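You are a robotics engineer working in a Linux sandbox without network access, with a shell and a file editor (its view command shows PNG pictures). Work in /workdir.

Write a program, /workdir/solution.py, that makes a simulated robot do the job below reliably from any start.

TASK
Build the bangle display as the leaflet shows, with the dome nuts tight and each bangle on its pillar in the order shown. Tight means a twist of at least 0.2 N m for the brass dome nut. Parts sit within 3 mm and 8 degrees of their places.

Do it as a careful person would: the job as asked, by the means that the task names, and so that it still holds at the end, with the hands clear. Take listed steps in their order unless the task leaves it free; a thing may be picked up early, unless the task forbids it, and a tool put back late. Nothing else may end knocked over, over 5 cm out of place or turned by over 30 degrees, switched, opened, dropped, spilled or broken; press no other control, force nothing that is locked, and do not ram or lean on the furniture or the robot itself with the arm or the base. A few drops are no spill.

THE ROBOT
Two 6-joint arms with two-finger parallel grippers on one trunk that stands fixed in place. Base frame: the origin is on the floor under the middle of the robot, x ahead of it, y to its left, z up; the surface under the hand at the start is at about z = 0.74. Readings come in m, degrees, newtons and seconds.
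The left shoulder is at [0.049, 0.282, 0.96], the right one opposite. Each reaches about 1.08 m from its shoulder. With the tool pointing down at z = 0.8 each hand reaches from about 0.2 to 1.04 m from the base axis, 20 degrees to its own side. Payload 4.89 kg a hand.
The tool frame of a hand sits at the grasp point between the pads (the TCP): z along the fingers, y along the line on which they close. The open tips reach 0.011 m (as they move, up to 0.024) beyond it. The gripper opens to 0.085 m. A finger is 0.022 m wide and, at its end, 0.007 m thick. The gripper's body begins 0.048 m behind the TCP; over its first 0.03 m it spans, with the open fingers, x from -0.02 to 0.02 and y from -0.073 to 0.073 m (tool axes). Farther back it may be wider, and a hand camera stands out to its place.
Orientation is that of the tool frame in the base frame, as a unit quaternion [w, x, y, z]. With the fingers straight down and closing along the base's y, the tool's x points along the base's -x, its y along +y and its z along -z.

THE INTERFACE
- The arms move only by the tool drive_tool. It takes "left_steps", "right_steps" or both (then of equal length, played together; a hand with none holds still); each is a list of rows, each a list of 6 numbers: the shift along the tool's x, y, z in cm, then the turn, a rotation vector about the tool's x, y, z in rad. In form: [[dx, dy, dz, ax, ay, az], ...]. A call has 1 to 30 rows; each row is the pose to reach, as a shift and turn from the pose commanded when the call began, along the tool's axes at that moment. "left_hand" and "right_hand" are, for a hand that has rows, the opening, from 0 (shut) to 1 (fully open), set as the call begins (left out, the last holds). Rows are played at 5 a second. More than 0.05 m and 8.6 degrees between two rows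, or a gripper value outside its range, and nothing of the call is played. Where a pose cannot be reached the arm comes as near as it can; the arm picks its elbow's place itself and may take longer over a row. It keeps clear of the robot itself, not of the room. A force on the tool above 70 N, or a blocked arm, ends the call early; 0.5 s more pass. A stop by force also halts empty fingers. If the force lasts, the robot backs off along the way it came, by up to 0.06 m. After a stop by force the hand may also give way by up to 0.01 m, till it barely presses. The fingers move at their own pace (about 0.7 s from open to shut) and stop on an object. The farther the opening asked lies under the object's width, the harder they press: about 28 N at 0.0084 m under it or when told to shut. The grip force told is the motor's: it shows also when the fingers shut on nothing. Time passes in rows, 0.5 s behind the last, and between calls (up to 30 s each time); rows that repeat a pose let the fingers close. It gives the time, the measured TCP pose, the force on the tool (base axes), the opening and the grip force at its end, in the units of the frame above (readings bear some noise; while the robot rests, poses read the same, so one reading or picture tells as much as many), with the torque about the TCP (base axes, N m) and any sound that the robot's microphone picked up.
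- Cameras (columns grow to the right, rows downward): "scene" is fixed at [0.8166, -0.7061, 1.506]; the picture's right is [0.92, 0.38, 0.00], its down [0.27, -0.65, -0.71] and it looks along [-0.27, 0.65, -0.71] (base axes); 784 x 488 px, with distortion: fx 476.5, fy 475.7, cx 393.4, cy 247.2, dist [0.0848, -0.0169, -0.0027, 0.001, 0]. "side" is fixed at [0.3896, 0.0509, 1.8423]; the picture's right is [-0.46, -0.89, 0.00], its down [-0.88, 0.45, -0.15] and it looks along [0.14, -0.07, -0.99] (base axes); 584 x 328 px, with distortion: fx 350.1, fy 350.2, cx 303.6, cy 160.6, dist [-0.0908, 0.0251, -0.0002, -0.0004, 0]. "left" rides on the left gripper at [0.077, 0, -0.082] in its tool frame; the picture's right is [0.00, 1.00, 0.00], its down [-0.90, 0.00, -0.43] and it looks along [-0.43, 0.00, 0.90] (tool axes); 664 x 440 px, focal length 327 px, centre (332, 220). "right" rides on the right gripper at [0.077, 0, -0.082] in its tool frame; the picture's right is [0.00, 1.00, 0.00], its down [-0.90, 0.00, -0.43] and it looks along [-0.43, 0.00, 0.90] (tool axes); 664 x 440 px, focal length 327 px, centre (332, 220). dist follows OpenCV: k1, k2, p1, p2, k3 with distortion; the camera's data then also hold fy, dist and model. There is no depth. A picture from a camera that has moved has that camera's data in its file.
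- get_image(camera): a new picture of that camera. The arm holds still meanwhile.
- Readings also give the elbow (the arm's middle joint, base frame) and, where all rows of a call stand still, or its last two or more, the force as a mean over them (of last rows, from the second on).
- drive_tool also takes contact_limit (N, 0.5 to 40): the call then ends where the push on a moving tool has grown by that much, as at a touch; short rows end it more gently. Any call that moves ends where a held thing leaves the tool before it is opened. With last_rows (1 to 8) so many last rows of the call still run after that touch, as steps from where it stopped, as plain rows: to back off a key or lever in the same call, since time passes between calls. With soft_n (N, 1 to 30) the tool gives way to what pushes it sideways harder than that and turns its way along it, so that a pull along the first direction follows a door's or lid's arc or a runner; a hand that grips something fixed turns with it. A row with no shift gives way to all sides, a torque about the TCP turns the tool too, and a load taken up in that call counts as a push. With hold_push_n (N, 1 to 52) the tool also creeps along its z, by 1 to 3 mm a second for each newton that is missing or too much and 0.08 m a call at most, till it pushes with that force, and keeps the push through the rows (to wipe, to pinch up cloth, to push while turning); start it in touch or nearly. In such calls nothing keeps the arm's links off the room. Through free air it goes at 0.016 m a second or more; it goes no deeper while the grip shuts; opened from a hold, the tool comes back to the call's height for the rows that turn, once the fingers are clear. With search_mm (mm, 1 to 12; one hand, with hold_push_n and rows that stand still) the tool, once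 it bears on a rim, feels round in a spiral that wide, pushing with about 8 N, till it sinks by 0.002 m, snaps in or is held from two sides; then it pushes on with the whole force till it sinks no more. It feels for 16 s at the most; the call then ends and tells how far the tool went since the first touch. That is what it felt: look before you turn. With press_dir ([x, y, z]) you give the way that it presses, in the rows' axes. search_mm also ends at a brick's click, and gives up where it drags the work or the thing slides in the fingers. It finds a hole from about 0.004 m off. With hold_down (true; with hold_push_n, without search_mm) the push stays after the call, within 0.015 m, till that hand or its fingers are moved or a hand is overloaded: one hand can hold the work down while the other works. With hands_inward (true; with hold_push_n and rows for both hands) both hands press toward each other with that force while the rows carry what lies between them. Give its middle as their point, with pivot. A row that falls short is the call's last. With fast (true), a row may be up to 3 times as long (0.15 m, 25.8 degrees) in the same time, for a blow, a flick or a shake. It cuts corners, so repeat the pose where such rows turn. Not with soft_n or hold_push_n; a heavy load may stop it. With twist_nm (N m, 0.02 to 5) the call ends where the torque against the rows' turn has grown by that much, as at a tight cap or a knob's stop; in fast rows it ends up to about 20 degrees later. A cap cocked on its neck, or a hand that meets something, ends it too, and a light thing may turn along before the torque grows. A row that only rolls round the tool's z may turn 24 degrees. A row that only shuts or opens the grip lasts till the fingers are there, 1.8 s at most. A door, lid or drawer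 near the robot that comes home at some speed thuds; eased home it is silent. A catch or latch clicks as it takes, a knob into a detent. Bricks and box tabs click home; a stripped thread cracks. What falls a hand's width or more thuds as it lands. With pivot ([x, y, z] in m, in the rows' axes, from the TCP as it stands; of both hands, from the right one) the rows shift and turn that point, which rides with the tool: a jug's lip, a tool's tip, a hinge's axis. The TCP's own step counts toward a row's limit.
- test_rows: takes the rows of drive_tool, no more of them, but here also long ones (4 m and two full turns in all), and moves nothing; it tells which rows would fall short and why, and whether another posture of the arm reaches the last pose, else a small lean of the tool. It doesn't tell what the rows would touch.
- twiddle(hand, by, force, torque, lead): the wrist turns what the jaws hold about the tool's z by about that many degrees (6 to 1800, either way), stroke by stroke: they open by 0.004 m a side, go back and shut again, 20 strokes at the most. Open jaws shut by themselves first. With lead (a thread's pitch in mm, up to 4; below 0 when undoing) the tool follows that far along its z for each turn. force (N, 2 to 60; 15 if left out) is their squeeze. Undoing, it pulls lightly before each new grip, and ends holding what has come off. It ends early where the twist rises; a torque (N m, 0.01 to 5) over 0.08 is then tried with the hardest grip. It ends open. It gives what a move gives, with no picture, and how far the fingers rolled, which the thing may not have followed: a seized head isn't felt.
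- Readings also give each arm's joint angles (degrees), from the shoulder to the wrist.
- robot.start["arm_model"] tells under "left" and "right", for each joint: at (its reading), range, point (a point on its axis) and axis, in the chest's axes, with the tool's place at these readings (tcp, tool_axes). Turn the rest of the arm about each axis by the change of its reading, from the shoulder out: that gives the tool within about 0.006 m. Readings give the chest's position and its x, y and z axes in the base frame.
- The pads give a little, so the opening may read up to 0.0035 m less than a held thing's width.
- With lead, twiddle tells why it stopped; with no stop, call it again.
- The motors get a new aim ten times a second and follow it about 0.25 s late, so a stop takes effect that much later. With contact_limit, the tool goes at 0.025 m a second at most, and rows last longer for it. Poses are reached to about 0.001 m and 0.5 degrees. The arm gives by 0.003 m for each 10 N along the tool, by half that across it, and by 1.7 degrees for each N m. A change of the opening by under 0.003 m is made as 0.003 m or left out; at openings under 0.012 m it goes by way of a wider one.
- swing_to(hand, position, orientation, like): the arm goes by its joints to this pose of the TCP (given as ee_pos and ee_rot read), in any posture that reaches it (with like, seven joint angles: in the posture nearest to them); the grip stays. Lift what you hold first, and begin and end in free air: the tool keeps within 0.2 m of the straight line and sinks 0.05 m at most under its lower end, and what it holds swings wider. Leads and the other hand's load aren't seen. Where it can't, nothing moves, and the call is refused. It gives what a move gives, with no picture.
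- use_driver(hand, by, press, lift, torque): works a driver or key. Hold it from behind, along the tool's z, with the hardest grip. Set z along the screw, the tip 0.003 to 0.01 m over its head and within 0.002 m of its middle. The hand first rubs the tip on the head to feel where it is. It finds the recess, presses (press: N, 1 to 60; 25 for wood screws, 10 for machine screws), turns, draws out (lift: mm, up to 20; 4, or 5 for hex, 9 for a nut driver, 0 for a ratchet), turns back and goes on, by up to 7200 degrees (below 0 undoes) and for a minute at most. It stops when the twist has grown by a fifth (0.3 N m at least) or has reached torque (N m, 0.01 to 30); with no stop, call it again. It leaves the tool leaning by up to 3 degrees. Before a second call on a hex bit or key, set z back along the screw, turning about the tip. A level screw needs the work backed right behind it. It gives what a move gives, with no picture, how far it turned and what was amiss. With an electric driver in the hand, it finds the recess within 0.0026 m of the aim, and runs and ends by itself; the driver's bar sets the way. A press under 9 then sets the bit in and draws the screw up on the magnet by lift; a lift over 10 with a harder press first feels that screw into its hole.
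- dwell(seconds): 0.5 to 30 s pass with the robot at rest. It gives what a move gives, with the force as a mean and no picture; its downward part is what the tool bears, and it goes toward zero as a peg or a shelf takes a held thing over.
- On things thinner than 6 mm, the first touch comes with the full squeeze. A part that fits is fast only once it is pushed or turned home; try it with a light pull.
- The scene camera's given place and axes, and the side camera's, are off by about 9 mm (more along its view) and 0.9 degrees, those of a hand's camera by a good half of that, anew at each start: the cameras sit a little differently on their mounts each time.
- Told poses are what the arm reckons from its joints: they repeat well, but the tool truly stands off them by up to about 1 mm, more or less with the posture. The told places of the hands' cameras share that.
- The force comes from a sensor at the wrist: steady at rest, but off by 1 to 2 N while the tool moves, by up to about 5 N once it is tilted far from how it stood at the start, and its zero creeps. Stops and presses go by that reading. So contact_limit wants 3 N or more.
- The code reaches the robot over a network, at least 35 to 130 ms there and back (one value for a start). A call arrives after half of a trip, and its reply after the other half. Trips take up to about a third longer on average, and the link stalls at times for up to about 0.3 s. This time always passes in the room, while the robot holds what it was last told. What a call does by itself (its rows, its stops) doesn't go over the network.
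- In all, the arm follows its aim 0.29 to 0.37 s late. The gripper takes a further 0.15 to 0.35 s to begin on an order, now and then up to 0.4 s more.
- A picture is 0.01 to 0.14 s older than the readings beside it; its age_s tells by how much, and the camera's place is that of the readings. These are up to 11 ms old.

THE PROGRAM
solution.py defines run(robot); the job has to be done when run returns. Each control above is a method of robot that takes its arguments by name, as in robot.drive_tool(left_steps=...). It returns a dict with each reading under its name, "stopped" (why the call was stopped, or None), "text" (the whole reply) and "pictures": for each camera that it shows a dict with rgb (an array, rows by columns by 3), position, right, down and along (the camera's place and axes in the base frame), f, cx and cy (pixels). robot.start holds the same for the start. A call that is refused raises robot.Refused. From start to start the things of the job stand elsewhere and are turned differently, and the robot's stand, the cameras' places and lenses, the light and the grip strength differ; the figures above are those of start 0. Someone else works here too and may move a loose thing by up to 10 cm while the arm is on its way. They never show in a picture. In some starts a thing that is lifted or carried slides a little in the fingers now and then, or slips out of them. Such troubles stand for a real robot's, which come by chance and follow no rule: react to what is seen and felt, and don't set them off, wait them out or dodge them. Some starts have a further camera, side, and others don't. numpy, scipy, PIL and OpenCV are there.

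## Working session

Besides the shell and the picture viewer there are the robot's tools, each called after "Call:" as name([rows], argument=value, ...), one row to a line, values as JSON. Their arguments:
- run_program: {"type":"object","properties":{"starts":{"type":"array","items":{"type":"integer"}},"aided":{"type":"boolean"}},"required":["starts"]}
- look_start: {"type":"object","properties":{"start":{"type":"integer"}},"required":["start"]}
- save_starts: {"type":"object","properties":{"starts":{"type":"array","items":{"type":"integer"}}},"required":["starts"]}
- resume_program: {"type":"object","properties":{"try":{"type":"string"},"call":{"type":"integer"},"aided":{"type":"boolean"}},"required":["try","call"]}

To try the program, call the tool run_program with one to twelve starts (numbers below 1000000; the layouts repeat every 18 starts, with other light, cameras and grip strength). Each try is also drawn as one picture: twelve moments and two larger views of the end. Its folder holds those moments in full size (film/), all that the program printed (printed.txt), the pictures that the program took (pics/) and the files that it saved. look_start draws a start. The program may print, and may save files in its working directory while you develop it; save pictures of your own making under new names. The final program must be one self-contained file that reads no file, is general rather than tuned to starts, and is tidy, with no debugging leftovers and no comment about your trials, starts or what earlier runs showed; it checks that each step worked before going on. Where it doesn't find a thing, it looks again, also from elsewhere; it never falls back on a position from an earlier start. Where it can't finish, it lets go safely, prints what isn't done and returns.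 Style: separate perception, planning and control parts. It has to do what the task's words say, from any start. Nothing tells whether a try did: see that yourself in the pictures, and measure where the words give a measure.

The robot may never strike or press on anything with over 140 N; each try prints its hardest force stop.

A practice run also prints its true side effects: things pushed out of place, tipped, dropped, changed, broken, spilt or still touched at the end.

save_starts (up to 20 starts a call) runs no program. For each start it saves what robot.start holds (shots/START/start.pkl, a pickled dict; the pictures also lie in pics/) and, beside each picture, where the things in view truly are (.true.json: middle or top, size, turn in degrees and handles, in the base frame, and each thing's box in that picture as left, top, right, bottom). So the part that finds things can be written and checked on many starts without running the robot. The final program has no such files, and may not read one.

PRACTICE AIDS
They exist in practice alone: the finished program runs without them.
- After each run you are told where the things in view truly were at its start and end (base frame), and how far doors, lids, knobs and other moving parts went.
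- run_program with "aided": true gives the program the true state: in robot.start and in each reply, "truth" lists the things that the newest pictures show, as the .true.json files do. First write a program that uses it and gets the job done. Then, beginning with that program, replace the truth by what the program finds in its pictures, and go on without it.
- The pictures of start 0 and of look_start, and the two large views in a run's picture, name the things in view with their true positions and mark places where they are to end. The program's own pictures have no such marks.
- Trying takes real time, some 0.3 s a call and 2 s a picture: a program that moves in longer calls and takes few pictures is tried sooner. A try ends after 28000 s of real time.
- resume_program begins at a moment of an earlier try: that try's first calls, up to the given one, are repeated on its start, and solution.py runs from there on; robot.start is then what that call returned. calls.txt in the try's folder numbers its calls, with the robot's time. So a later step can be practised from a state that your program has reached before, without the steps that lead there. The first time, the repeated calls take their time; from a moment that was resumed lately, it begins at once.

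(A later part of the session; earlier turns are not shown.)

```bash
cd /workdir; cat src/e_scene.py src/f_plan.py
```

```text
# =====================================================================================
# Perception: what is known of the table
# =====================================================================================

KIT = [(PILLAR, None, 3), (NUT, None, 3), (POST, None, 2), (SIGN, None, 1)] + [
    (BANGLE, colour, 1) for colour in BANGLE_COLOURS]
HOLDER_FLOOR = 0.006


@dataclass(eq=False)
class Thing:
    """A thing in the room. seat is its frame on the base once it is mounted. A lost thing's frame
    only tells where to begin looking for it. tried are the poses in which a hand has gone for it."""
    shape: Shape
    frame: np.ndarray
    colour: str = None
    seat: np.ndarray = None
    lost: bool = False
    tried: tuple = ()

    @property
    def name(self):
        return f"{self.colour} {self.shape.name}" if self.colour else self.shape.name

    @property
    def cloud(self):
        return np.vstack([solid.reshape(-1, 3) for solid in self.shape.solids])

    @property
    def top(self):
        return moved(self.frame, self.cloud)[:, 2].max()


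def without(view, things, above=0.0, margin=4):
    """A copy of the view in which these things, from a height up, are left out."""
    view = view.afresh()
    for thing in things:
        pieces = [thing.cloud]
        if thing.shape.hollow:
            sections = thing.shape.solids[0][::3]
            pieces = np.concatenate([sections, np.roll(sections, 1, 0)], 1)
        for piece in np.maximum(moved(thing.frame, pieces), [-np.inf, -np.inf, above]):
            if moved(inverse(view.camera), piece)[:, 2].min() > 0.02:
                view.hide(piece, margin)
    return view


def measure(shape, views, guess, may_have_fallen=False):
    """Fits a part near an upright guess; a bangle's frame is turned to its clasp."""
    fit = seek_standing(shape, views, guess, lift=0.005 if may_have_fallen and shape is POST else 1e-5)
    if may_have_fallen:
        falls = [refine_standing(shape, views, guess @ fall, reaches=(16, 8, 4, 2)) for fall in shape.falls]
        likeliest = sorted(falls, key=lambda fall: -fall.support)[:3]
        fit = best_of(fit, [seek_standing(shape, views, fall.frame, step=0.007) for fall in likeliest])
    if shape is BANGLE:
        fit.frame = fit.frame @ turn(z=clasp_turn(views, fit.frame))
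    return fit


class Scene:
    def __init__(self):
        self.base = None
        self.parts = []
        self.fixtures = {}

    def things(self, but=None):
        things = [self.base, *self.parts, *self.fixtures.values()]
        return [thing for thing in things if thing is not None and thing is not but and not thing.lost]

    def loose(self, shape, colour=None):
        return [part for part in self.parts if part.shape is shape and part.colour == colour and part.seat is None]

    def mounted(self):
        return [part for part in self.parts if part.seat is not None]

    def move_base(self, frame):
        self.base.frame = frame
        for part in self.mounted():
            part.frame = frame @ part.seat

    def sightings(self, shape, colour, views, area, but=None, strictness=1.0):
        """Rough frames of such parts in an area, leaving out those that are known already."""
        known = [thing for thing in self.things(but) if thing.shape is shape]
        return [guess @ shift(z=HOLDER_FLOOR * (shape is POST))
                for guess in candidates(shape, views, area, colour, self.base.frame, strictness=strictness)
                if all(apart(guess, part.frame) > 0.02 for part in known)]

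    def take_stock(self, views):
        """Adds the parts that are still missing. Tells whether all is found."""
        area = area_around(self.base.frame @ shift(y=0.04), 0.36, 0.58)
        missing = 0
        for shape, colour, count in KIT:
            wanted = count - len(self.loose(shape, colour))
            guesses = self.sightings(shape, colour, views, area)[:wanted] if wanted else []
            self.parts += [Thing(shape, measure(shape, views, guess).frame, colour) for guess in guesses]
            missing += wanted - len(guesses)
        behind = area_around(self.base.frame @ shift(y=0.28), 0.18, 0.4)
        for frame in candidates(LEAFLET, views, behind, count=1):
            self.fixtures[LEAFLET] = Thing(LEAFLET, frame)
            self.fixtures[WALL] = Thing(WALL, standing(*frame[:3, 3], -90))
        self.note_holder()
        return not missing and LEAFLET in self.fixtures

    def note_holder(self):
        posts = [post.frame[:2, 3] for post in self.loose(POST) if is_upright(post.frame)]
        if len(posts) == 2 and np.linalg.norm(posts[1] - posts[0]) < 0.07:
            yaw = np.degrees(np.arctan2(*(posts[1] - posts[0])[::-1]))
            self.fixtures[HOLDER] = Thing(HOLDER, standing(*np.mean(posts, 0), TABLE_HEIGHT, yaw))

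    def traces(self, part, views, reach):
        """Where within reach of its last place a loose part may be, the likeliest first."""
        area = area_around(part.frame, reach + np.hypot(*part.cloud[:, :2].T).max() + 0.02)
        return [guess for guess in self.sightings(part.shape, part.colour, views, area, part, strictness=0.55)
                if apart(guess, part.frame) < reach]

    def adopt(self, part, fit):
        """Takes a fit for a loose part's place if it is good enough, else the part is lost."""
        part.lost = fit.support < 0.55
        if not part.lost:
            part.frame = fit.frame
            self.note_holder()
        return not part.lost

    def follow(self, part, view):
        """Measures a loose part anew. Tells whether it is still about where it was."""
        fit = measure(part.shape, [view], part.frame)
        if fit.support < 0.9 and is_upright(part.frame):
            fit = best_of(fit, [measure(part.shape, [view], guess) for guess in self.traces(part, [view], 0.03)])
        return self.adopt(part, fit)

    def follow_base(self, views):
        """Fits the base, helped by the studs, nuts and posts on it. Tells whether it is in its place."""
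        def clouds(*shapes):
            return tuple(moved(part.seat, part.cloud) for part in self.mounted() if part.shape in shapes)

        tops = clouds(NUT) + tuple(lathe([(0.004, STUD_TOP)], *stud) for stud in STUDS[len(clouds(NUT)):])
        display = replace(BASE, solids=BASE.solids + clouds(PILLAR, BANGLE), marks=BASE.marks + tops + clouds(POST))
        fit = refine_standing(display, views, self.base.frame)
        if fit.support < 0.7:
            fit = seek_standing(display, views, fit.frame, step=0.007)
        if fit.support > 0.55:
            self.move_base(fit.frame)
        return fit.support > 0.55

    def under(self, frame):
        """The mounted parts on the same stud or hole as a frame."""
        return [part for part in self.mounted() if apart(part.frame, frame) < 0.01]

    def unscreened(self, view, part, frame):
        """The view less what the pillar and the nut within a part at this frame hide of it."""
        top = replace(part, frame=frame).top
        return without(view, [other for other in self.under(frame) if other.top > top], above=top, margin=2)

    def is_seated(self, part, seat, views):
        """Tells whether the views show a part at a seat on the base."""
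        goal = self.base.frame @ seat
        views = [self.unscreened(view, part, goal) for view in views]
        fit = refine_standing(part.shape, views, goal, lift=0.001)
        if fit.support < 0.55 or np.linalg.norm(fit.values[:3]) > 0.005:
            return False
        if part.shape is not BANGLE:
            return True
        tones = np.vstack([top[shown] for top, shown in (crest(*bangle_tones(view, fit.frame)) for view in views)])
        return len(tones) > 0 and np.percentile(likeness(tones, part.colour), 75) > 0.15

    def clutter(self, view, around):
        """Blocks for whatever else the view shows near a frame."""
        known = [thing for thing in self.things() if thing.shape is not WALL and apart(thing.frame, around) < 0.3]
        grid = level_grid(area_around(around, 0.1), 0.004)
        other, seen = level_map([without(view, known)], grid, TABLE_HEIGHT, "any")
        solid = cv2.erode(np.uint8(other * seen > 0.8), np.ones((3, 3), np.uint8))
        return np.reshape([[*cell, TABLE_HEIGHT + 0.06, 1, 0, 0, 0, 0.008]
                           for cell in grid[::2, ::2][solid[::2, ::2] > 0]], (-1, 8))


# =====================================================================================
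# Planning: reach and clearance
# =====================================================================================

SIDES = {"left": 1, "right": -1}
WINDING_LIMIT = 168.0
LEAST_SPARE_REACH = 0.012


def shoulder(side):
    return np.array([0.06, 0.42 * SIDES[side], 0.96])


def wrist(side, frame):
    """The wrist's corners at a tool frame, from the hand to the forearm, and the arm's heading."""
    along = frame[:3, 2]
    outer = frame[:3, 3] - 0.242 * along
    x, y, _ = outer - shoulder(side)
    yaw = np.degrees(np.arctan2(y, x) + SIDES[side] * np.arcsin(0.134 / max(np.hypot(x, y), 0.2)))
    link = np.array([*-along[2] * heading(yaw), along[:2] @ heading(yaw)])
    inner = outer - 0.1 * link / np.linalg.norm(link)
    return np.array([outer, inner, inner + [*0.134 * heading(yaw + 90 * SIDES[side]), 0]]), yaw


def stretch(side, frame):
    """How much reach the arm has to spare at a tool frame, and the yaw that leaves its wrist unwound."""
    corners, yaw = wrist(side, frame)
    return 0.817 - np.linalg.norm(corners[-1] - shoulder(side)), yaw


def leaned(side, pose):
    """The pose, leaned away from the shoulder as far as the arm needs to reach it."""
    pose = np.array(pose, float)
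    outward = pose[:2] - shoulder(side)[:2]
    for _ in range(120):
        if stretch(side, tool_frame(pose))[0] >= LEAST_SPARE_REACH:
            break
        pose[4:] += 0.5 * outward / np.linalg.norm(outward)
    return pose


def hand_points(opening):
    """Points on the undersides of fingers, palm, body, camera and wrist, in the tool's frame."""
    sections = finger_sections(opening)
    rims = np.concatenate([sections, (sections + np.roll(sections, 1, 2)) / 2], 2)
    fingers = [rims[:, :-1] * (1 - share) + rims[:, 1:] * share for share in (0, 1 / 3, 2 / 3)]
    half_span = sections[1, -1, 2, 1]
    palm = [[x, y, PALM] for x in np.linspace(-0.02, 0.02, 5) for y in np.linspace(-half_span, half_span, 15)]
    camera = [[x, y, z] for x in np.linspace(0.03, 0.11, 8) for y in np.linspace(-0.035, 0.035, 7)
              for z in (-0.065, -0.13) if z > -0.1 or x > 0.1 or abs(y) > 0.03]
    body = lathe([(0.03, -0.075), (0.045, -0.075), (0.048, -0.12), (0.05, -0.16),
                  (0.065, -0.19), (0.075, -0.24)], count=20)
    return np.vstack([np.reshape(part, (-1, 3)) for part in (fingers, palm, camera, body)])


def blocks_of(things):
    """The room that things take, as rows of (x, y, top, cos, sin, half length, half width, rounding)."""
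    return np.reshape([[*moved(thing.frame, [x, y, top]), *heading(yaw_of(thing.frame)), *size]
                       for thing in things for x, y, *size, top in thing.shape.blocks], (-1, 8))


def clearance(points, blocks):
    """The least distance from points to blocks, which reach from the table up to their tops."""
    x, y, top, cos, sin, half_length, half_width, rounding = np.float32(blocks).T
    points = np.float32(points)[..., None]
    dx, dy = points[:, 0] - x, points[:, 1] - y
    level = np.hypot(np.maximum(np.abs(dx * cos + dy * sin) - half_length, 0),
                     np.maximum(np.abs(dy * cos - dx * sin) - half_width, 0)) - rounding
    return np.min(np.hypot(np.maximum(level, 0), np.maximum(points[:, 2] - top, 0)), initial=1.0)


def viewpoint(side, spot, yaw, least_height, blocks):
    """The pose from which the hand's camera sees a spot of the table, clear of the blocks."""
    for height in least_height + np.arange(0, 0.15, 0.02):
        level = np.asarray(spot)[:2] + (0.077 - 0.27 * height) * heading(yaw)
        pose = leaned(side, [*level, TABLE_HEIGHT + height - 0.082, yaw, 0, 0])
        if clearance(moved(tool_frame(pose), hand_points(FULL_OPENING)), blocks) > 0.03:
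            return pose
    return None


# =====================================================================================
# Planning: grasps
# =====================================================================================

@dataclass(frozen=True)
class Hold:
    """How a part is handled: the height of the grip on it, how far the tips reach past the grip,
    its width there, the opening to approach with, how far it slides down onto its seat, and the
    last part of that way, which it also slides by itself."""
    height: float
    depth: float
    width: float
    opening: float
    entry: float
    slack: float


BANGLE_RELEASE = 0.025          # over the board; any lower, the palm would meet the dome nut
HOLDS = {
    PILLAR: Hold(0.030, 0.012, 0.050, 0.066, STUD_TOP - BOARD_TOP, 0.015),
    NUT: Hold(0.007, 0.004, 0.0276, 0.041, 0.007, 0.0035),
    BANGLE: Hold(0.0055, 0.004, 0.068, 0.082, PILLAR_HEIGHT + NUT_HEIGHT - BANGLE_RELEASE, 0.018),
    POST: Hold(0.1285, 0.019, 0.014, 0.030, SPIGOT, 0.006),
    SIGN: Hold(0.032, 0.016, 0.018, 0.034, SPIGOT, 0.004),
}
# To tip a part up: the hand's turn, and its lean before and after. The camera limits one of them.
TIPPINGS = ((0, 30, -45), (0, 15, -60), (0, 15, -45), (0, 0, -60), (180, 45, -30), (180, 30, -30))
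LOOK_RISE = 0.09
OVERRUN = 0.004                 # how far past its goal a part is lowered if nothing is felt


def release_frame(shape, seat):
    """Where on the base a part is lowered to. A bangle is let go just short of the one below it,
    as pressing would squeeze that one out of its place."""
    drop = max(BOARD_TOP + BANGLE_RELEASE - seat[2, 3], OVERRUN + 0.002)
    return shift(z=drop) @ seat if shape is BANGLE else seat


def grip_frame(shape, spin, tilt, along=0.0, cant=0.0):
    """The tool's frame in a part's frame: spun about the part's axis and tilted about the line on
    which the fingers close. On a flat part the grip moves toward the tips' lower corners. The sign
    may also be taken along its length, and by a canted hand, which rocks it as the fingers close."""
    hold = HOLDS[shape]
    cornerward = 0.0003 * np.clip(tilt, -20, 20) * (hold.height < 0.01)
    depth = hold.depth * (1 - min(abs(tilt), 20) / 45)
    return (turn(z=spin) @ shift(along, 0, hold.height) @ turn(x=cant) @ FINGERS_DOWN @ turn(y=tilt)
            @ shift(cornerward, 0, depth - fingertip(hold.width)))


def rate(side, frame, rise, points, blocks, clutter=()):
    """The pose for a tool frame, and its cost; the hand must also be able to rise straight from it."""
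    spare, unwound = stretch(side, frame)
    spare = min(spare, stretch(side, shift(z=rise) @ frame)[0])
    pose = tool_pose(frame, unwound)
    winding = abs(pose[3] - unwound) / WINDING_LIMIT
    if spare < LEAST_SPARE_REACH or winding > 1:
        return pose, np.inf
    hand = moved(frame, points)
    room = min(clearance(hand, blocks), hand[points[:, 2] <= PALM, 2].min() - TABLE_HEIGHT)
    if room < 0.002:
        return pose, np.inf
    crowding = max(1 - clearance(hand, clutter) / 0.015, 0) if len(clutter) else 0
    return pose, 0.04 / min(room, 0.025) + 0.03 / min(spare, 0.06) - 0.5 * min(spare, 0.3) + winding ** 4 + 3 * crowding


def rate_leaning(side, frame, rise, points, blocks, clutter=()):
    """Like rate, for a hand that leans so far that its wrist may come near things too."""
    pose, cost = rate(side, frame, rise, points, blocks, clutter)
    corners = wrist(side, frame)[0]
    has_room = min(clearance(corners, blocks), corners[:, 2].min() - TABLE_HEIGHT) > 0.09
    return pose, cost + np.hypot(*pose[4:]) / 30 if has_room else np.inf


def staleness(thing, pick):
    """The cost of going for a thing once more in a way that has not led to the goal."""
    return 3.0 * sum(row_count(pick, pose, 0.015, 25) < 1 for pose in thing.tried)


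def blocks_beside(things, goal):
    """The blocks of all things but those onto which a part is put at its goal."""
    return blocks_of([thing for thing in things if thing.seat is None or apart(thing.frame, goal) > 0.01])


@dataclass
class Grasp:
    """The arm, its hold, its poses at both ends of the way, and the part's frame in the tool's frame."""
    side: str
    hold: Hold
    pick: np.ndarray
    place: np.ndarray
    in_hand: np.ndarray
    cost: float


def plan_grasp(thing, goal, others, clutter, poses):
    """The best way for one of the arms, which stand at poses, to take a thing to its goal, or None."""
    shape, hold = thing.shape, HOLDS[thing.shape]
    points = hand_points(hold.opening)
    at_pick, at_place = blocks_of(others), blocks_beside(others, goal)
    if shape is SIGN:
        spins, alongs, cants = np.array([0.0, 180.0]), (0, -0.02, 0.02, -0.04, 0.04), (0, -4, 4, -8, 8)
    else:
        spins, alongs, cants = np.arange(0, 360, 7.5), (0,), (0,)
    if shape is BANGLE:
        spins = spins[np.abs(wrapped(spins, 180)) <= 52.5]
    best = None
    for tilts in ((0,), (-6, 6), (-12, 12), (-18, 18), (-26, 26)):
        for side, tilt, along, cant in itertools.product(poses, tilts, alongs, cants):
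            base_cost = abs(tilt) / 6 + abs(along) / 0.015 + abs(cant) / 3
            base_cost += 1.0 * (np.linalg.norm(poses[side][:2] - thing.frame[:2, 3]) > 0.1)
            if best and best.cost < base_cost + 3.9:
                continue
            picks, pick_costs = map(np.array, zip(*(
                rate(side, thing.frame @ grip_frame(shape, spin, tilt, along, cant), 0.04, points, at_pick, clutter)
                for spin in spins)))
            places, place_costs = map(np.array, zip(*(
                rate(side, goal @ grip_frame(shape, spin, tilt, along), hold.entry + 0.01, points, at_place)
                for spin in spins)))
            pick_costs += np.abs(picks[:, 3] - poses[side][3]) / 150 + [staleness(thing, pick) for pick in picks]
            costs = base_cost + pick_costs[:, None] + place_costs + np.abs(picks[:, 3:4] - places[:, 3]) / 300
            if shape is BANGLE:
                costs[~np.eye(len(spins), dtype=bool)] = np.inf
            i, j = np.unravel_index(costs.argmin(), costs.shape)
            if costs[i, j] < (best.cost if best else np.inf):
                in_hand = inverse(grip_frame(shape, spins[i], tilt, along))
                best = Grasp(side, hold, picks[i], places[j], in_hand, costs[i, j])
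    return best


def clearing(thing, others, clutter):
    """Where a fallen part's middle could lie on the table close by with more room, or None."""
    middle = moved(thing.frame, [0, 0, thing.shape.middle])
    height = middle[2] - moved(thing.frame, thing.cloud)[:, 2].min() + TABLE_HEIGHT
    blocks, front = np.vstack([blocks_of(others), *clutter]), min(other.frame[0, 3] for other in others)
    spots = [np.r_[middle[:2] + distance * heading(angle), height]
             for distance in (0.04, 0.08, 0.12) for angle in range(0, 360, 20)]
    rooms = [clearance([spot], blocks) * (spot[0] > front) for spot in spots]
    return spots[np.argmax(rooms)] if max(rooms) > 0.04 else None


def rescues(thing):
    """Ways to handle a fallen part, as (cost, hold, way, the hand's turn, its lean before and after).
    The hand takes it leaning toward its foot and sets it down leaning the other way, so nearly
    upright that it settles by itself. Failing that, it only carries it, if need be by its ends."""
    hold, axis, length = HOLDS[thing.shape], thing.frame[:3, 2], thing.cloud[:, 2].max()
    on_head = axis[2] < -0.7
    footward = np.degrees(np.arctan2(-axis[1], -axis[0]))
    for way in range(0, 360, 30) if on_head else [footward]:
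        for flip, first, second in TIPPINGS:
            yield (first - second < 75) * (20 if on_head else 3), hold, way, flip, first, second
    for spin, lean in itertools.product(range(0, 360, 30), (0, -20, 20, -40)):
        width = length if spin % 180 == 90 and not on_head else hold.width
        if on_head or spin % 90 == 0:
            yield 40, replace(hold, width=width, opening=width + 0.009), footward + spin, 0, lean, lean


def plan_righting(thing, others, clutter, poses):
    """The best way to tip a fallen part up or to lay it where that can be done, or None."""
    blocks = blocks_of(others)
    middle, aside = moved(thing.frame, [0, 0, thing.shape.middle]), clearing(thing, others, clutter)

    def posed(side, hold, spot, way, flip, lean):
        frame = tool_frame([*spot, way + flip, *lean * heading(way)]) @ shift(z=0.005 - fingertip(hold.width))
        return rate_leaning(side, frame, 0.04, hand_points(hold.opening), blocks, clutter)

    best = None
    for (cost, hold, way, flip, first, second), side in itertools.product(rescues(thing), poses):
        pick, pick_cost = posed(side, hold, middle, way, flip, first)
        cost += pick_cost + staleness(thing, pick) + (np.linalg.norm(poses[side][:2] - middle[:2]) > 0.1)
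        for spot, swing in itertools.product((middle, aside) if first > second else (aside,), range(0, 360, 30)):
            if spot is None or cost >= (best.cost if best else np.inf):
                continue
            place, place_cost = posed(side, hold, spot, way + swing, flip, second)
            total = cost + place_cost + 2 * (spot is aside) + abs(pick[3] - place[3]) / 100
            if total < (best.cost if best else np.inf):
                best = Grasp(side, hold, pick, place, inverse(tool_frame(pick)) @ thing.frame, total)
    return best


def plan_raising(post, goal, others, clutter, poses):
    """The best way to take a fallen post straight to its goal, either end up, or None. The hand
    leans one way as it takes the post, by the corners of its tips, and the other way as it sets it."""
    at_pick, at_place, best = blocks_of(others), blocks_beside(others, goal), None
    ends = (np.eye(4), shift(z=POST_LENGTH) @ turn(x=180))
    for side, height, tilt in itertools.product(poses, (0.125, 0.105, 0.085), (-60, -45, -30, 30, 45, 60)):
        hold = replace(HOLDS[POST], height=height, opening=0.024)
        points = hand_points(hold.opening)
        grip = (shift(z=height) @ FINGERS_DOWN @ shift(0.005 * np.sign(tilt)) @ turn(y=tilt)
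                @ shift(-0.011 * np.sign(tilt), 0, -fingertip(hold.width)))
        picks = [rate_leaning(side, post.frame @ end @ turn(z=spin) @ grip, 0.04, points, at_pick, clutter)
                 for end in ends for spin in (0, 180)]
        places = [rate_leaning(side, goal @ turn(z=spin) @ grip, hold.entry + 0.01, points, at_place)
                  for spin in range(0, 360, 15)]
        for (pick, pick_cost), (place, place_cost) in itertools.product(picks, places):
            cost = pick_cost + place_cost + staleness(post, pick) + abs(pick[3] - place[3]) / 100 - 30 * height
            cost += np.linalg.norm(poses[side][:2] - pick[:2]) > 0.1
            if cost < (best.cost if best else np.inf):
                best = Grasp(side, hold, pick, place, inverse(grip), cost)
    return best


def aligned(tool, in_hand, goal, symmetry):
    """The tool frame nearest to this one that holds a part upright at its goal. symmetry is the
    turn after which the part looks the same, or None for a round one."""
    part = tool @ in_hand
    axis = part[:3, 2]
    upright = turn(*np.degrees(np.cross(axis, [0, 0, 1])) / np.sinc(np.arccos(min(axis[2], 1)) / np.pi))
    spin = wrapped(yaw_of(goal) - yaw_of(upright @ part), symmetry) if symmetry else 0.0
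    return shift(*goal[:3, 3]) @ turn(z=spin) @ upright @ shift(*-part[:3, 3]) @ tool


def winding_side(base, stud):
    """The arm that winds a nut: the one at whose end of the base it is, else the one with more reach."""
    if abs(stud[1, 3] - base[1, 3]) > 0.03:
        return "left" if stud[1, 3] > base[1, 3] else "right"
    return max(SIDES, key=lambda side: stretch(side, stud @ FINGERS_DOWN)[0])


def plan_steadying(side, base, stud, others):
    """The pose in which shut fingers press on their own end of the board, leaning clear of the
    hand that winds the nut at stud."""
    points, blocks = hand_points(0.0), blocks_of([other for other in others if other.shape is not BASE])
    ends = moved(base, [[x, 0.035, BOARD_TOP] for x in (-0.137, 0.137)])
    tip = ends[np.argmax(ends[:, 1] * SIDES[side])]
    inward = np.degrees(np.arctan2(*(stud[:2, 3] - tip[:2])[::-1]))
    options = []
    for lean, way, yaw in itertools.product((10, 20, 30), (-45, -20, 0, 20, 45), range(0, 360, 15)):
        frame = tool_frame([*tip, yaw, *lean * heading(inward + way)]) @ shift(z=-fingertip(0.0))
        pose, cost = rate(side, frame, 0.03, points, blocks)
        hand = moved(frame, points[points[:, 2] <= PALM])
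        gap = np.linalg.norm(hand[:, :2] - stud[:2, 3], axis=1).min() - 0.117
        if gap > 0.008 and cost < np.inf:
            options.append((cost + lean / 10 + 0.08 / min(gap, 0.05), pose))
    return min(options, key=lambda option: option[0])[1] if options else None


# =====================================================================================
# Planning: paths
# =====================================================================================

def route(side, start, goal, points, blocks, margin, lowest):
    """The corners of a way up, across and down on which the points (hand and load) keep a margin
    from the blocks and stay above lowest. It climbs no higher and no sooner than it has to."""
    def at(pose, height):
        return np.r_[pose[:2], height, pose[3:]]

    def is_free(pose, height):
        cloud = moved(tool_frame(leaned(side, at(pose, height))), points)
        return cloud[:, 2].min() > lowest and clearance(cloud, blocks) > margin

    def least_height(poses, floor):
        return next((height for height in np.arange(floor, 1.3, 0.005)
                     if all(is_free(pose, height) for pose in poses)), 1.3)

    across = np.linspace(start, goal, int(row_count(start, at(goal, start[2]), 0.015)) + 3)
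    low = least_height(across[:1], start[2])
    high = least_height(across, max(low, goal[2]))
    low_leg = list(itertools.takewhile(lambda pose: is_free(pose, low), across))
    if len(low_leg) < 4 or high < low + 0.02:
        return [at(start, high), at(goal, high), goal]
    return [at(start, low), at(low_leg[-1], low), at(low_leg[-1], high), at(goal, high), goal]


def row_count(a, b, length=0.045, angle=8.0):
    """How many rows of the greatest length and angle lie between two poses."""
    return max(np.linalg.norm(b[:3] - a[:3]) / length, (abs(b[3] - a[3]) + np.hypot(*(b - a)[4:])) / angle)


def glide(side, start, corners):
    """Rows from corner to corner that start and end each leg gently and stay within reach."""
    rows, last = [], start
    for corner in corners:
        if row_count(start, corner) < 0.002:
            continue
        count = int(np.ceil(row_count(start, corner))) + 2
        speeds = np.minimum(np.minimum(np.arange(1, count + 1), np.arange(count, 0, -1)), 3)
        for share in np.cumsum(speeds) / speeds.sum():
            row = leaned(side, start + (corner - start) * share)
            rows += list(np.linspace(last, row, int(row_count(last, row, 0.047, 8.3)) + 2)[1:])
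            last = row
        start = corner
    return rows + [last]
```

```bash
cd /workdir; cat src/g_arm.py src/h_job.py
```

```text
# =====================================================================================
# Control: one arm
# =====================================================================================

class Trouble(Exception):
    """A step did not go as planned."""


class Impasse(Trouble):
    """A step can't be done, so that trying again is of no use."""


class Arm:
    """pose and frame are where the tool is measured to be; aim is the pose that it was told.
    They differ by a fraction of a millimetre that comes out anew with each move."""

    def __init__(self, robot, side):
        self.robot, self.side = robot, side
        self.eye = Eye()
        self.held = self.hold = self.in_hand = self.taken_at = None
        self.note(robot.start)
        self.aim = self.pose

    def note(self, reply):
        def reading(name):
            return reply[f"{self.side}_{name}"]

        told = shift(*reading("ee_pos"))
        told[:3, :3] = Rotation.from_quat(np.roll(reading("ee_rot"), -1)).as_matrix()
        joints = reading("joint angles")
        self.frame = self.eye.datum @ told
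        self.pose = tool_pose(self.frame, (joints[6] - joints[0]) * SIDES[self.side])
        self.opening = reading("opening")
        self.force = np.array(reading("ft_force"))
        self.twist = reading("ft_torque")[2]

    def move_datum(self, offset):
        self.eye.datum = shift(*offset) @ self.eye.datum
        self.frame = shift(*offset) @ self.frame
        self.pose, self.aim = (pose + np.r_[offset, 0, 0, 0] for pose in (self.pose, self.aim))

    def drive(self, rows, **options):
        """One call of the robot. Keeps track of the aim and gives the reason of a stop, if any."""
        steps = inverse(tool_frame(self.aim)) @ [tool_frame(row) for row in rows]
        options[f"{self.side}_steps"] = [
            np.r_[step[:3, 3] * 100, Rotation.from_matrix(step[:3, :3]).as_rotvec()].tolist() for step in steps]
        reply = self.robot.drive_tool(**options)
        self.note(reply)
        before, self.aim = self.aim, np.array(rows[-1])
        way = self.aim - before
        if reply["stopped"] and "contact_limit" in options and way[:3].any():
            self.aim = before + way * ((self.pose - before)[:3] @ way[:3]) / (way[:3] @ way[:3])
        if row_count(self.pose, self.aim, 0.0025, 1.5) > 1 or (reply["stopped"] and "contact_limit" not in options):
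            self.aim = self.pose
        elif np.linalg.norm(way[:3]) > 0.02:
            self.aim = self.aim + 0.3 * (self.pose - self.aim)
        return reply["stopped"]

    def play(self, rows, opening=None, **options):
        """Drives through poses. Tells whether a touch or twist that was asked for ended them."""
        if opening is not None:
            options[f"{self.side}_hand"] = float(np.clip(opening / FULL_OPENING, 0, 1))
        for first in range(0, len(rows), 30):
            stopped = self.drive(rows[first:first + 30], **options)
            if self.held:
                self.check_load(stopped)
            if stopped and "asked" in stopped:
                return True
            if stopped:
                raise Trouble(stopped)
        return False

    def check_load(self, stopped):
        if "left the tool" in (stopped or "") or self.opening < self.hold.width - 0.005:
            part, self.held = self.held, None
            part.frame, part.lost = self.frame @ self.in_hand, True
            raise Trouble(f"the {part.name} slipped out of the fingers")

    def go(self, *corners, opening=None):
        for _ in range(3):
            rows = glide(self.side, self.aim, corners)
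            self.play(rows, opening)
            if row_count(self.pose, rows[-1], 0.0025, 1.5) < 1:
                return
            corners = corners[-1:]
        raise Trouble(f"the {self.side} arm fell short")

    def creep(self, pose, limit=5.0, step=0.004):
        """Goes straight toward a pose until something is touched. Tells whether it was."""
        count = min(int(row_count(self.aim, pose, step, 2.0)) + 1, 30)
        rows = [leaned(self.side, row) for row in np.linspace(self.aim, pose, count + 1)[1:]]
        return self.play(rows, contact_limit=limit)

    def roll(self, pose, step, **options):
        return self.play(np.linspace(self.aim, pose, int(abs(pose[3] - self.aim[3]) / step) + 2)[1:], **options)

    def centre(self, point, target):
        """Brings a point of the tool's frame over a target, by small hops until one lands well."""
        for gain in (1.0, 0.3, 0.3, 0.3, 0.3, 0.3, 0.3):
            miss = target - moved(self.frame, point)
            if np.hypot(miss[0], miss[1]) < 0.00033 and abs(miss[2]) < 0.001:
                break
            aim = self.aim + gain * np.r_[miss, 0, 0, 0]
            self.play([raised(aim, 0.004), raised(aim, 0.002), aim])

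    def rise(self, height):
        self.go(raised(self.aim, height))

    def set_fingers(self, opening):
        self.play([self.aim], opening)

    def rest(self, seconds=0.5):
        self.note(self.robot.dwell(seconds=seconds))

    def look(self):
        return View(self.robot.get_image(camera=self.side)["pictures"][self.side], self.eye, self.opening)

    def points(self, opening=None):
        """The hand and its load as points in the tool's frame."""
        points = hand_points(max(self.opening, opening or 0))
        return np.vstack([points, moved(self.in_hand, self.held.cloud[::3])]) if self.held else points


# =====================================================================================
# Control: the steps of the job
# =====================================================================================

SYMMETRY = {BANGLE: 360.0, SIGN: 180.0}
NUT_RISE = 0.007                # over its pillar, where the thread begins
LIFT = 0.045
HOVER = 0.025
# Where to try, along and across the pads, when a part lands on the rim of its seat.
NUDGES = 0.001 * np.array([(0, 0), (0, 0), (1, 0), (-1, 0), (0, 1), (0, -1), (2, 0), (-2, 0),
                           (1.3, 1.3), (-1.3, -1.3), (1.3, -1.3), (-1.3, 1.3), (3, 0), (-3, 0)])


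def parking(side):
    return np.array([0.42, 0.58 * SIDES[side], 1.08, 0, 0, 0])


class Job:
    def __init__(self, robot):
        self.arms = {side: Arm(robot, side) for side in SIDES}
        self.scene = Scene()

    # ---- moving about

    def travel(self, arm, goal, opening=None):
        """Takes the hand over all that is in the way. An empty hand keeps higher than the posts."""
        blocks = blocks_of(self.scene.things(but=arm.held))
        if row_count(arm.aim * [1, 1, 0, 1, 1, 1], goal * [1, 1, 0, 1, 1, 1], 0.03, 45) < 1:
            margin, lowest = 0.004, 0.0
        else:
            margin, lowest = (0.02, TABLE_HEIGHT + 0.028) if arm.held else (0.03, TABLE_HEIGHT + 0.19)
        arm.go(*route(arm.side, arm.aim, goal, arm.points(opening), blocks, margin, lowest), opening=opening)

    def park(self, arm):
        if np.linalg.norm(arm.pose[:3] - parking(arm.side)[:3]) > 0.02:
            self.travel(arm, parking(arm.side))

    def other(self, arm):
        return next(other for other in self.arms.values() if other is not arm)

    def use(self, side):
        """An arm, with the other one out of its way."""
        self.park(self.other(self.arms[side]))
        return self.arms[side]

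    def nearer_arm(self, spot):
        return self.use("left" if spot[1] > 0 else "right")

    def views_of(self, arm, spot, yaws=(0,), height=0.42):
        """Pictures of a spot, from those of the sides where there is room."""
        views = []
        for yaw in yaws:
            pose = viewpoint(arm.side, spot, yaw, height, blocks_of(self.scene.things()))
            if pose is not None:
                self.travel(arm, pose, FULL_OPENING)
                views.append(arm.look())
        return views

    def views_around(self, frame, height):
        return self.views_of(self.nearer_arm(frame[:2, 3]), frame[:2, 3], (80, 0, -80), height)

    def close_views(self, part, frame):
        """Pictures of where a lost part may stand, from high enough to pass over it."""
        return self.views_around(frame, max(0.26, replace(part, frame=frame).top - TABLE_HEIGHT + 0.13))

    def persist(self, step, *arguments, tries=3):
        """Tries a step until it works, freeing the hands after each failure."""
        for _ in range(tries - 1):
            try:
                return step(*arguments)
            except Impasse:
                raise
            except Trouble as trouble:
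                print(f"Trying again: {trouble}.")
                self.free_hands()
        return step(*arguments)

    def free_hands(self):
        for arm in self.arms.values():
            if arm.held:
                self.put_back(arm)
            elif arm.pose[2] < TABLE_HEIGHT + 0.2:
                arm.set_fingers(arm.opening + 0.005)
                arm.rise(0.05)

    # ---- getting to know the table

    def locate_base(self):
        for spot in ((0.62, 0.1), (0.62, -0.15), (0.8, -0.1), (0.8, 0.15), (0.5, 0.3), (0.5, -0.3)):
            frame = find_base(self.views_of(self.nearer_arm(spot), spot))
            if frame is not None:
                self.scene.base = self.scene.base or Thing(BASE, frame)
                self.scene.base.lost = False
                self.scene.move_base(frame)
                return
        raise Trouble("the base is not to be seen")

    def feel_height(self, arm):
        """Touches the board with shut fingers to set the arm's datum. Gives the views on the way."""
        spot = moved(self.scene.base.frame, [-0.135 * SIDES[arm.side], 0.025, BOARD_TOP + fingertip(0.0)])
        touch = leaned(arm.side, [*spot, 0, 0, 0])
        self.travel(arm, raised(touch, 0.19), opening=0.0)
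        views = [arm.look()]
        arm.go(raised(touch, 0.1))
        if arm.creep(raised(touch, 0.014), step=0.005):
            raise Trouble("something is in the way over the board")
        views.append(arm.look())
        if not arm.creep(raised(touch, -0.012), limit=4.0, step=0.002):
            raise Trouble("the board was not felt")
        arm.rest()
        lowest = moved(arm.frame, finger_sections(0.0))[..., 2].min() + 0.0003 * max(arm.force[2], 0)
        arm.move_datum([0, 0, TABLE_HEIGHT + BOARD_TOP - lowest])
        arm.go(raised(touch, 0.19))
        return views

    def prepare(self, arm):
        """Looks over the arm's half of the table and calibrates its camera on the base."""
        side, middle = SIDES[arm.side], self.scene.base.frame[:2, 3]
        views = [view for offset in ((-0.07, 0.24 * side), (0.17, 0.24 * side), (0.17, 0.04 * side))
                 for view in self.views_of(arm, middle + offset)]
        views += self.views_of(arm, middle, side * np.array([90, 0, -90, -150]), 0.34)
        views += self.feel_height(arm)
        fit = calibrate(arm.eye, views, self.scene.base.frame)
        if fit.support < 0.8:
            raise Trouble(f"the {arm.side} camera could not be calibrated")
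        offset = self.scene.base.frame[:3, 3] - fit.frame[:3, 3]
        if arm.side == "left":
            self.scene.move_base(fit.frame)
        elif np.linalg.norm(offset) < 0.006:
            arm.move_datum(offset)
        else:
            raise Trouble("the hands do not see the base in the same place")
        return [view.afresh() for view in views]

    def look_around(self):
        """Views of the whole table from the sides."""
        middle = self.scene.base.frame[:2, 3]
        return [view for side, sign in SIDES.items()
                for x, y, yaw in ((-0.15, 0.1, 70), (-0.12, 0.38, 70), (0.15, 0.35, 50), (0.2, 0.05, -50))
                for view in self.views_of(self.use(side), middle + [x, y * sign], [yaw * sign])]

    def survey(self):
        self.scene = Scene()
        self.locate_base()
        views = [view for side in SIDES for view in self.prepare(self.use(side))]
        if not self.scene.take_stock(views) and not self.scene.take_stock(views + self.look_around()):
            raise Trouble("not all parts are to be seen")

    # ---- taking a part

    def search(self, part):
        """Looks for a lost part around its last place, then all over the table."""
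        others = [thing for thing in self.scene.parts if thing is not part and not thing.lost]
        views = self.views_around(part.frame, 0.4)
        for reach in (0.13, 0.3, 0.6):
            if reach > 0.3:
                views += self.look_around()
            rest = [without(view, others, margin=1) for view in views]
            guesses = (find_rods(rest, area_around(part.frame, reach + 0.06)) if part.shape is POST
                       else self.scene.traces(part, rest, reach))
            for guess in itertools.islice(guesses, 3):
                if self.scene.adopt(part, measure(part.shape, self.close_views(part, guess), guess, True)):
                    return
        raise Impasse(f"the {part.name} is not to be found")

    def plan(self, part, goal, clutter=()):
        others, poses = self.scene.things(but=part), {side: arm.pose for side, arm in self.arms.items()}
        if is_upright(part.frame):
            grasp = plan_grasp(part, goal, others, clutter, poses)
        elif part.shape is POST:
            grasp = plan_raising(part, goal, others, clutter, poses)
        else:
            grasp = plan_righting(part, others, clutter, poses)
        if grasp is None:
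            part.lost = True
            raise Trouble(f"there is no way to take the {part.name} to its place")
        return grasp

    def approach(self, part, goal):
        """Brings a hand over the part as it is seen from there. Gives the grasp."""
        if part.lost:
            self.search(part)
        grasp = self.plan(part, goal)
        for leeway in (25, 60, 360, 360):
            arm = self.use(grasp.side)
            self.travel(arm, raised(grasp.pick, LOOK_RISE), grasp.hold.opening)
            view = arm.look()
            if not self.scene.follow(part, view):
                break
            before, grasp = grasp, self.plan(part, goal, self.scene.clutter(view, part.frame))
            if grasp.side == arm.side and row_count(before.pick, grasp.pick, 0.015, leeway) < 1:
                self.travel(arm, raised(grasp.pick, LOOK_RISE), grasp.hold.opening)
                return grasp
        part.tried += (grasp.pick,)
        raise Trouble(f"the {part.name} is not where it was")

    def take(self, part, goal):
        """Grips a part so that it can be brought to its goal, and lifts it clear. Gives the grasp."""
        grasp = self.approach(part, goal)
        arm, hold = self.arms[grasp.side], grasp.hold
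        part.tried += (grasp.pick,)
        if arm.creep(grasp.pick):
            raise Trouble(f"the fingers met something on the way to the {part.name}")
        fit = seek_standing(part.shape, [arm.look()], part.frame)
        miss = moved(fit.frame @ inverse(part.frame), grasp.pick[:3]) - grasp.pick[:3]
        if fit.support < 0.45 or np.linalg.norm(miss) > 0.007:
            raise Trouble(f"the {part.name} is not between the fingers")
        if np.linalg.norm(miss) > 0.0007:
            arm.play([arm.aim + np.r_[miss[:2], 0, 0, 0, 0]])
        part.frame = fit.frame
        arm.set_fingers(max(hold.width - 0.009, 0))
        if abs(arm.opening - hold.width) > 0.003:
            arm.set_fingers(hold.opening)
            raise Trouble(f"the fingers did not close well on the {part.name}")
        arm.held, arm.hold, arm.in_hand = part, hold, grasp.in_hand
        arm.taken_at = arm.frame, arm.pose[3], part.frame
        arm.rise(LIFT)
        return grasp

    def let_go(self, arm):
        part, arm.held = arm.held, None
        part.frame = arm.frame @ arm.in_hand
        arm.set_fingers(arm.hold.opening)
        arm.rise(LOOK_RISE)

    def set_down(self, arm, pose):
        """Lowers the held part till it touches the table, and lets it settle there."""
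        part = arm.held
        try:
            self.travel(arm, raised(pose, 0.03))
            arm.creep(raised(pose, -OVERRUN), step=0.001)
        except Trouble as trouble:
            print(f"While setting the {part.name} down: {trouble}.")
        if arm.held:
            self.let_go(arm)
        part.lost = True

    def put_back(self, arm):
        tool, yaw, home = arm.taken_at
        self.set_down(arm, tool_pose(aligned(tool, arm.in_hand, home, None) if is_upright(home) else tool, yaw))

    # ---- putting a part on the base

    def sight_load(self, arm):
        """Measures the held part in a new picture. Gives that picture."""
        part, view = arm.held, arm.look()
        fit = fit_in_hand(part.shape, self.scene.unscreened(view, part, view.tool @ arm.in_hand),
                          arm.in_hand, [0, 0, arm.hold.height])
        if fit.support < 0.55:
            raise Trouble(f"the {part.name} is not to be made out in the hand")
        arm.in_hand, part.frame = fit.frame, view.tool @ fit.frame
        return view

    def sight_seat(self, arm, seat):
        """Measures the held part and the base in one picture. Gives the pose that seats the part."""
        part, hold = arm.held, arm.hold
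        view = self.sight_load(arm)
        if part.shape is BANGLE:
            arm.in_hand = arm.in_hand @ turn(z=clasp_turn([view], part.frame, 25))
        if not self.scene.follow_base([without(view, [part])]):
            self.scene.base.lost = True
            raise Trouble("the base is not in its place")
        goal = self.scene.base.frame @ seat
        frame = aligned(arm.frame, arm.in_hand, goal, SYMMETRY.get(part.shape))
        if clearance(moved(frame, hand_points(hold.opening)), blocks_beside(self.scene.things(but=part), goal)) < 0.001:
            raise Trouble(f"the {part.name} has slid too far in the fingers")
        return tool_pose(frame, arm.pose[3])

    def line_up(self, arm, seat):
        """Brings the held part upright just over its seat; a post stays beside its black hole."""
        for _ in range(5):
            hover = raised(self.sight_seat(arm, seat), arm.hold.entry + 0.005)
            hover[:3] += 0.013 * arm.frame[:3, 1] * (arm.held.shape is POST)
            if row_count(arm.pose, hover, 0.003, 1.5) < 1:
                return
            if row_count(arm.pose, np.r_[hover[:2], arm.pose[2], hover[3:]], 0.015, 4.0) > 1:
                arm.go(raised(arm.aim, max(hover[2] + 0.015 - arm.aim[2], 0)), raised(hover, 0.015))
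            elif arm.creep(hover):
                arm.rise(0.01)
        raise Trouble(f"the {arm.held.name} could not be lined up")

    def lower(self, arm, seat):
        """Lowers the held part onto its seat, trying all round if it lands on the rim."""
        part, hold = arm.held, arm.hold
        for nudge in NUDGES:
            self.line_up(arm, seat)
            target = (self.scene.base.frame @ seat)[:3, 3]
            arm.centre(arm.in_hand[:3, 3], target + arm.frame[:3, :2] @ nudge + [0, 0, hold.entry + 0.003])
            gap = hold.entry + 0.003
            for limit in (5.0, 12.0):
                arm.creep(raised(arm.aim, -gap - OVERRUN), limit, step=0.001)
                self.sight_load(arm)
                gap = part.frame[2, 3] - target[2]
                if gap < hold.slack:
                    return
                if gap > hold.entry - 0.005:
                    break
            arm.rise(max(hold.entry + 0.005 - gap, 0.005))
        raise Trouble(f"the {part.name} does not go onto its seat")

    def bring(self, part, seat):
        """Takes a loose part to a seat on the base and looks whether it stays there."""
        release = release_frame(part.shape, seat)
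        grasp = self.take(part, self.scene.base.frame @ release)
        arm = self.arms[grasp.side]
        if not is_upright(part.frame) and part.shape is not POST:
            self.set_down(arm, grasp.place)
            raise Trouble(f"the {part.name} had toppled")
        self.travel(arm, raised(grasp.place, grasp.hold.entry + HOVER))
        self.lower(arm, release)
        self.let_go(arm)
        part.lost = not self.scene.is_seated(part, seat, [arm.look()])
        if part.lost:
            raise Trouble(f"the {part.name} is not seen on its seat")

    def mount(self, part, seat):
        """Brings a part to its seat, unless it was lost over the seat and has fallen into place."""
        if self.scene.base.lost:
            self.locate_base()
        goal = self.scene.base.frame @ seat
        if not (part.lost and apart(part.frame, goal) < 0.04
                and self.scene.is_seated(part, seat, self.close_views(part, goal))):
            self.bring(part, seat)
        part.seat, part.frame, part.lost = seat, self.scene.base.frame @ seat, False

    # ---- tightening a nut

    def steady_base(self, arm, nut):
        """Presses the board down with one hand, so that it doesn't turn with the nut."""
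        pose = plan_steadying(arm.side, self.scene.base.frame, nut.frame, self.scene.things())
        if pose is None:
            raise Trouble("there is no room to steady the base")
        self.travel(arm, raised(pose, 0.03), opening=0.0)
        arm.creep(raised(pose, -0.006), limit=4.0, step=0.002)
        if abs(arm.pose[2] - pose[2]) > 0.008:
            raise Trouble("the fingers did not come down on the board")
        down = (arm.frame[:3, :3].T @ [0, 0, -1]).tolist()
        arm.play([arm.aim] * 8, hold_push_n=16, hold_down=True, press_dir=down)
        if arm.force[2] < 8:
            raise Trouble("the board is not held down")

    def grip_pose(self, arm, nut, winding):
        frame = nut.frame @ grip_frame(NUT, 0, 0)
        return np.r_[frame[:3, 3], stretch(arm.side, frame)[1] + winding, 0, 0]

    def stroke(self, arm, nut):
        """Winds the nut down by one turn of the wrist. Tells whether it began to bear."""
        start = self.grip_pose(arm, nut, 160)
        arm.roll(start, 23)
        arm.set_fingers(HOLDS[NUT].width - 0.008)
        sink = min(NUT_PITCH * 320 / 360, nut.seat[2, 3] - BOARD_TOP - PILLAR_HEIGHT)
        bears = arm.roll(raised(self.grip_pose(arm, nut, -160), -sink), 23, twist_nm=0.12)
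        fall = shift(z=-sink * (start[3] - arm.pose[3]) / 320)
        nut.seat, nut.frame = fall @ nut.seat, fall @ nut.frame
        arm.set_fingers(HOLDS[NUT].opening - 0.004)
        return bears

    def final_twist(self, arm, nut):
        """Turns the nut on slowly with the hardest grip. Gives the greatest twist that it held."""
        arm.roll(self.grip_pose(arm, nut, 60), 23)
        arm.rest()
        unloaded, twists = arm.twist, []
        arm.set_fingers(0.0)
        while len(twists) < 16 and max(twists, default=0) < TIGHT + 0.09:
            arm.roll(arm.aim - [0, 0, 0, 3, 0, 0], 1.6)
            twists.append(arm.twist - unloaded)
        arm.set_fingers(HOLDS[NUT].opening - 0.004)
        return max(twists)

    def tighten(self, nut):
        arm = self.arms[winding_side(self.scene.base.frame, nut.frame)]
        helper = self.other(arm)
        self.park(arm)
        self.steady_base(helper, nut)
        self.travel(arm, raised(self.grip_pose(arm, nut, 160), 0.04), HOLDS[NUT].opening)
        fit = seek_standing(NUT, [arm.look()], nut.frame)
        if fit.support < 0.5:
            raise Trouble("a dome nut is not on its stud")
        nut.frame = fit.frame
        if arm.creep(self.grip_pose(arm, nut, 160)):
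            raise Trouble("the fingers met something on the way to a dome nut")
        for _ in range(12):
            if self.stroke(arm, nut) and self.final_twist(arm, nut) > TIGHT + 0.04:
                break
        else:
            raise Trouble("a dome nut does not get tight")
        nut.seat[2, 3] = BOARD_TOP + PILLAR_HEIGHT
        arm.rise(LOOK_RISE)
        self.park(arm)
        helper.rise(0.04)

    # ---- the leaflet's steps

    def add(self, shape, seat, colour=None):
        """Mounts the leftmost loose part of a kind, as the seats are filled from left to right."""
        part = max(self.scene.loose(shape, colour), key=lambda part: part.frame[1, 3])
        self.persist(self.mount, part, seat, tries=12)

    def tighten_on(self, stud):
        on_stud = self.scene.under(self.scene.base.frame @ shift(*stud))
        self.persist(self.tighten, next(part for part in on_stud if part.shape is NUT))

    def steps(self):
        """The job as a list of (words, function, arguments), in the leaflet's order."""
        places = list(zip(("left", "middle", "right"), STUDS))
        steps = [("find the parts", self.persist, [self.survey])]
        steps += [(f"set the {place} pillar", self.add, [PILLAR, standing(*stud, BOARD_TOP)])
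                  for place, stud in places]
        steps += [(f"set the {place} dome nut", self.add, [NUT, standing(*stud, BOARD_TOP + PILLAR_HEIGHT + NUT_RISE)])
                  for place, stud in places]
        steps += [(f"tighten the {place} dome nut", self.tighten_on, [stud]) for place, stud in places]
        steps += [(f"put on the {colour} bangle", self.add,
                   [BANGLE, standing(*stud, BOARD_TOP + level * BANGLE_HEIGHT, CLASP_YAWS[level]), colour])
                  for level, colours in enumerate(LAYERS) for stud, colour in zip(STUDS, colours)]
        steps += [(f"set the {place} post", self.add, [POST, standing(*hole, BOARD_TOP - SPIGOT)])
                  for place, hole in zip(("left", "right"), POST_HOLES)]
        sign_seat = standing(0, POST_HOLES[0][1], BOARD_TOP + POST_LENGTH - 2 * SPIGOT)
        return steps + [("set the header sign", self.add, [SIGN, sign_seat])]

    def withdraw(self):
        self.free_hands()
        for arm in sorted(self.arms.values(), key=lambda arm: -arm.pose[2]):
            self.park(arm)


def run(robot):
    job = Job(robot)
    steps = job.steps()
    try:
        while steps:
            _, function, arguments = steps[0]
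            function(*arguments)
            steps.pop(0)
    except (Trouble, robot.Refused) as trouble:
        print(f"Stopped: {trouble}. Not done: {', '.join(words for words, _, _ in steps)}.")
    try:
        job.withdraw()
    except (Trouble, robot.Refused) as trouble:
        print(f"The hands could not be parked: {trouble}.")
```

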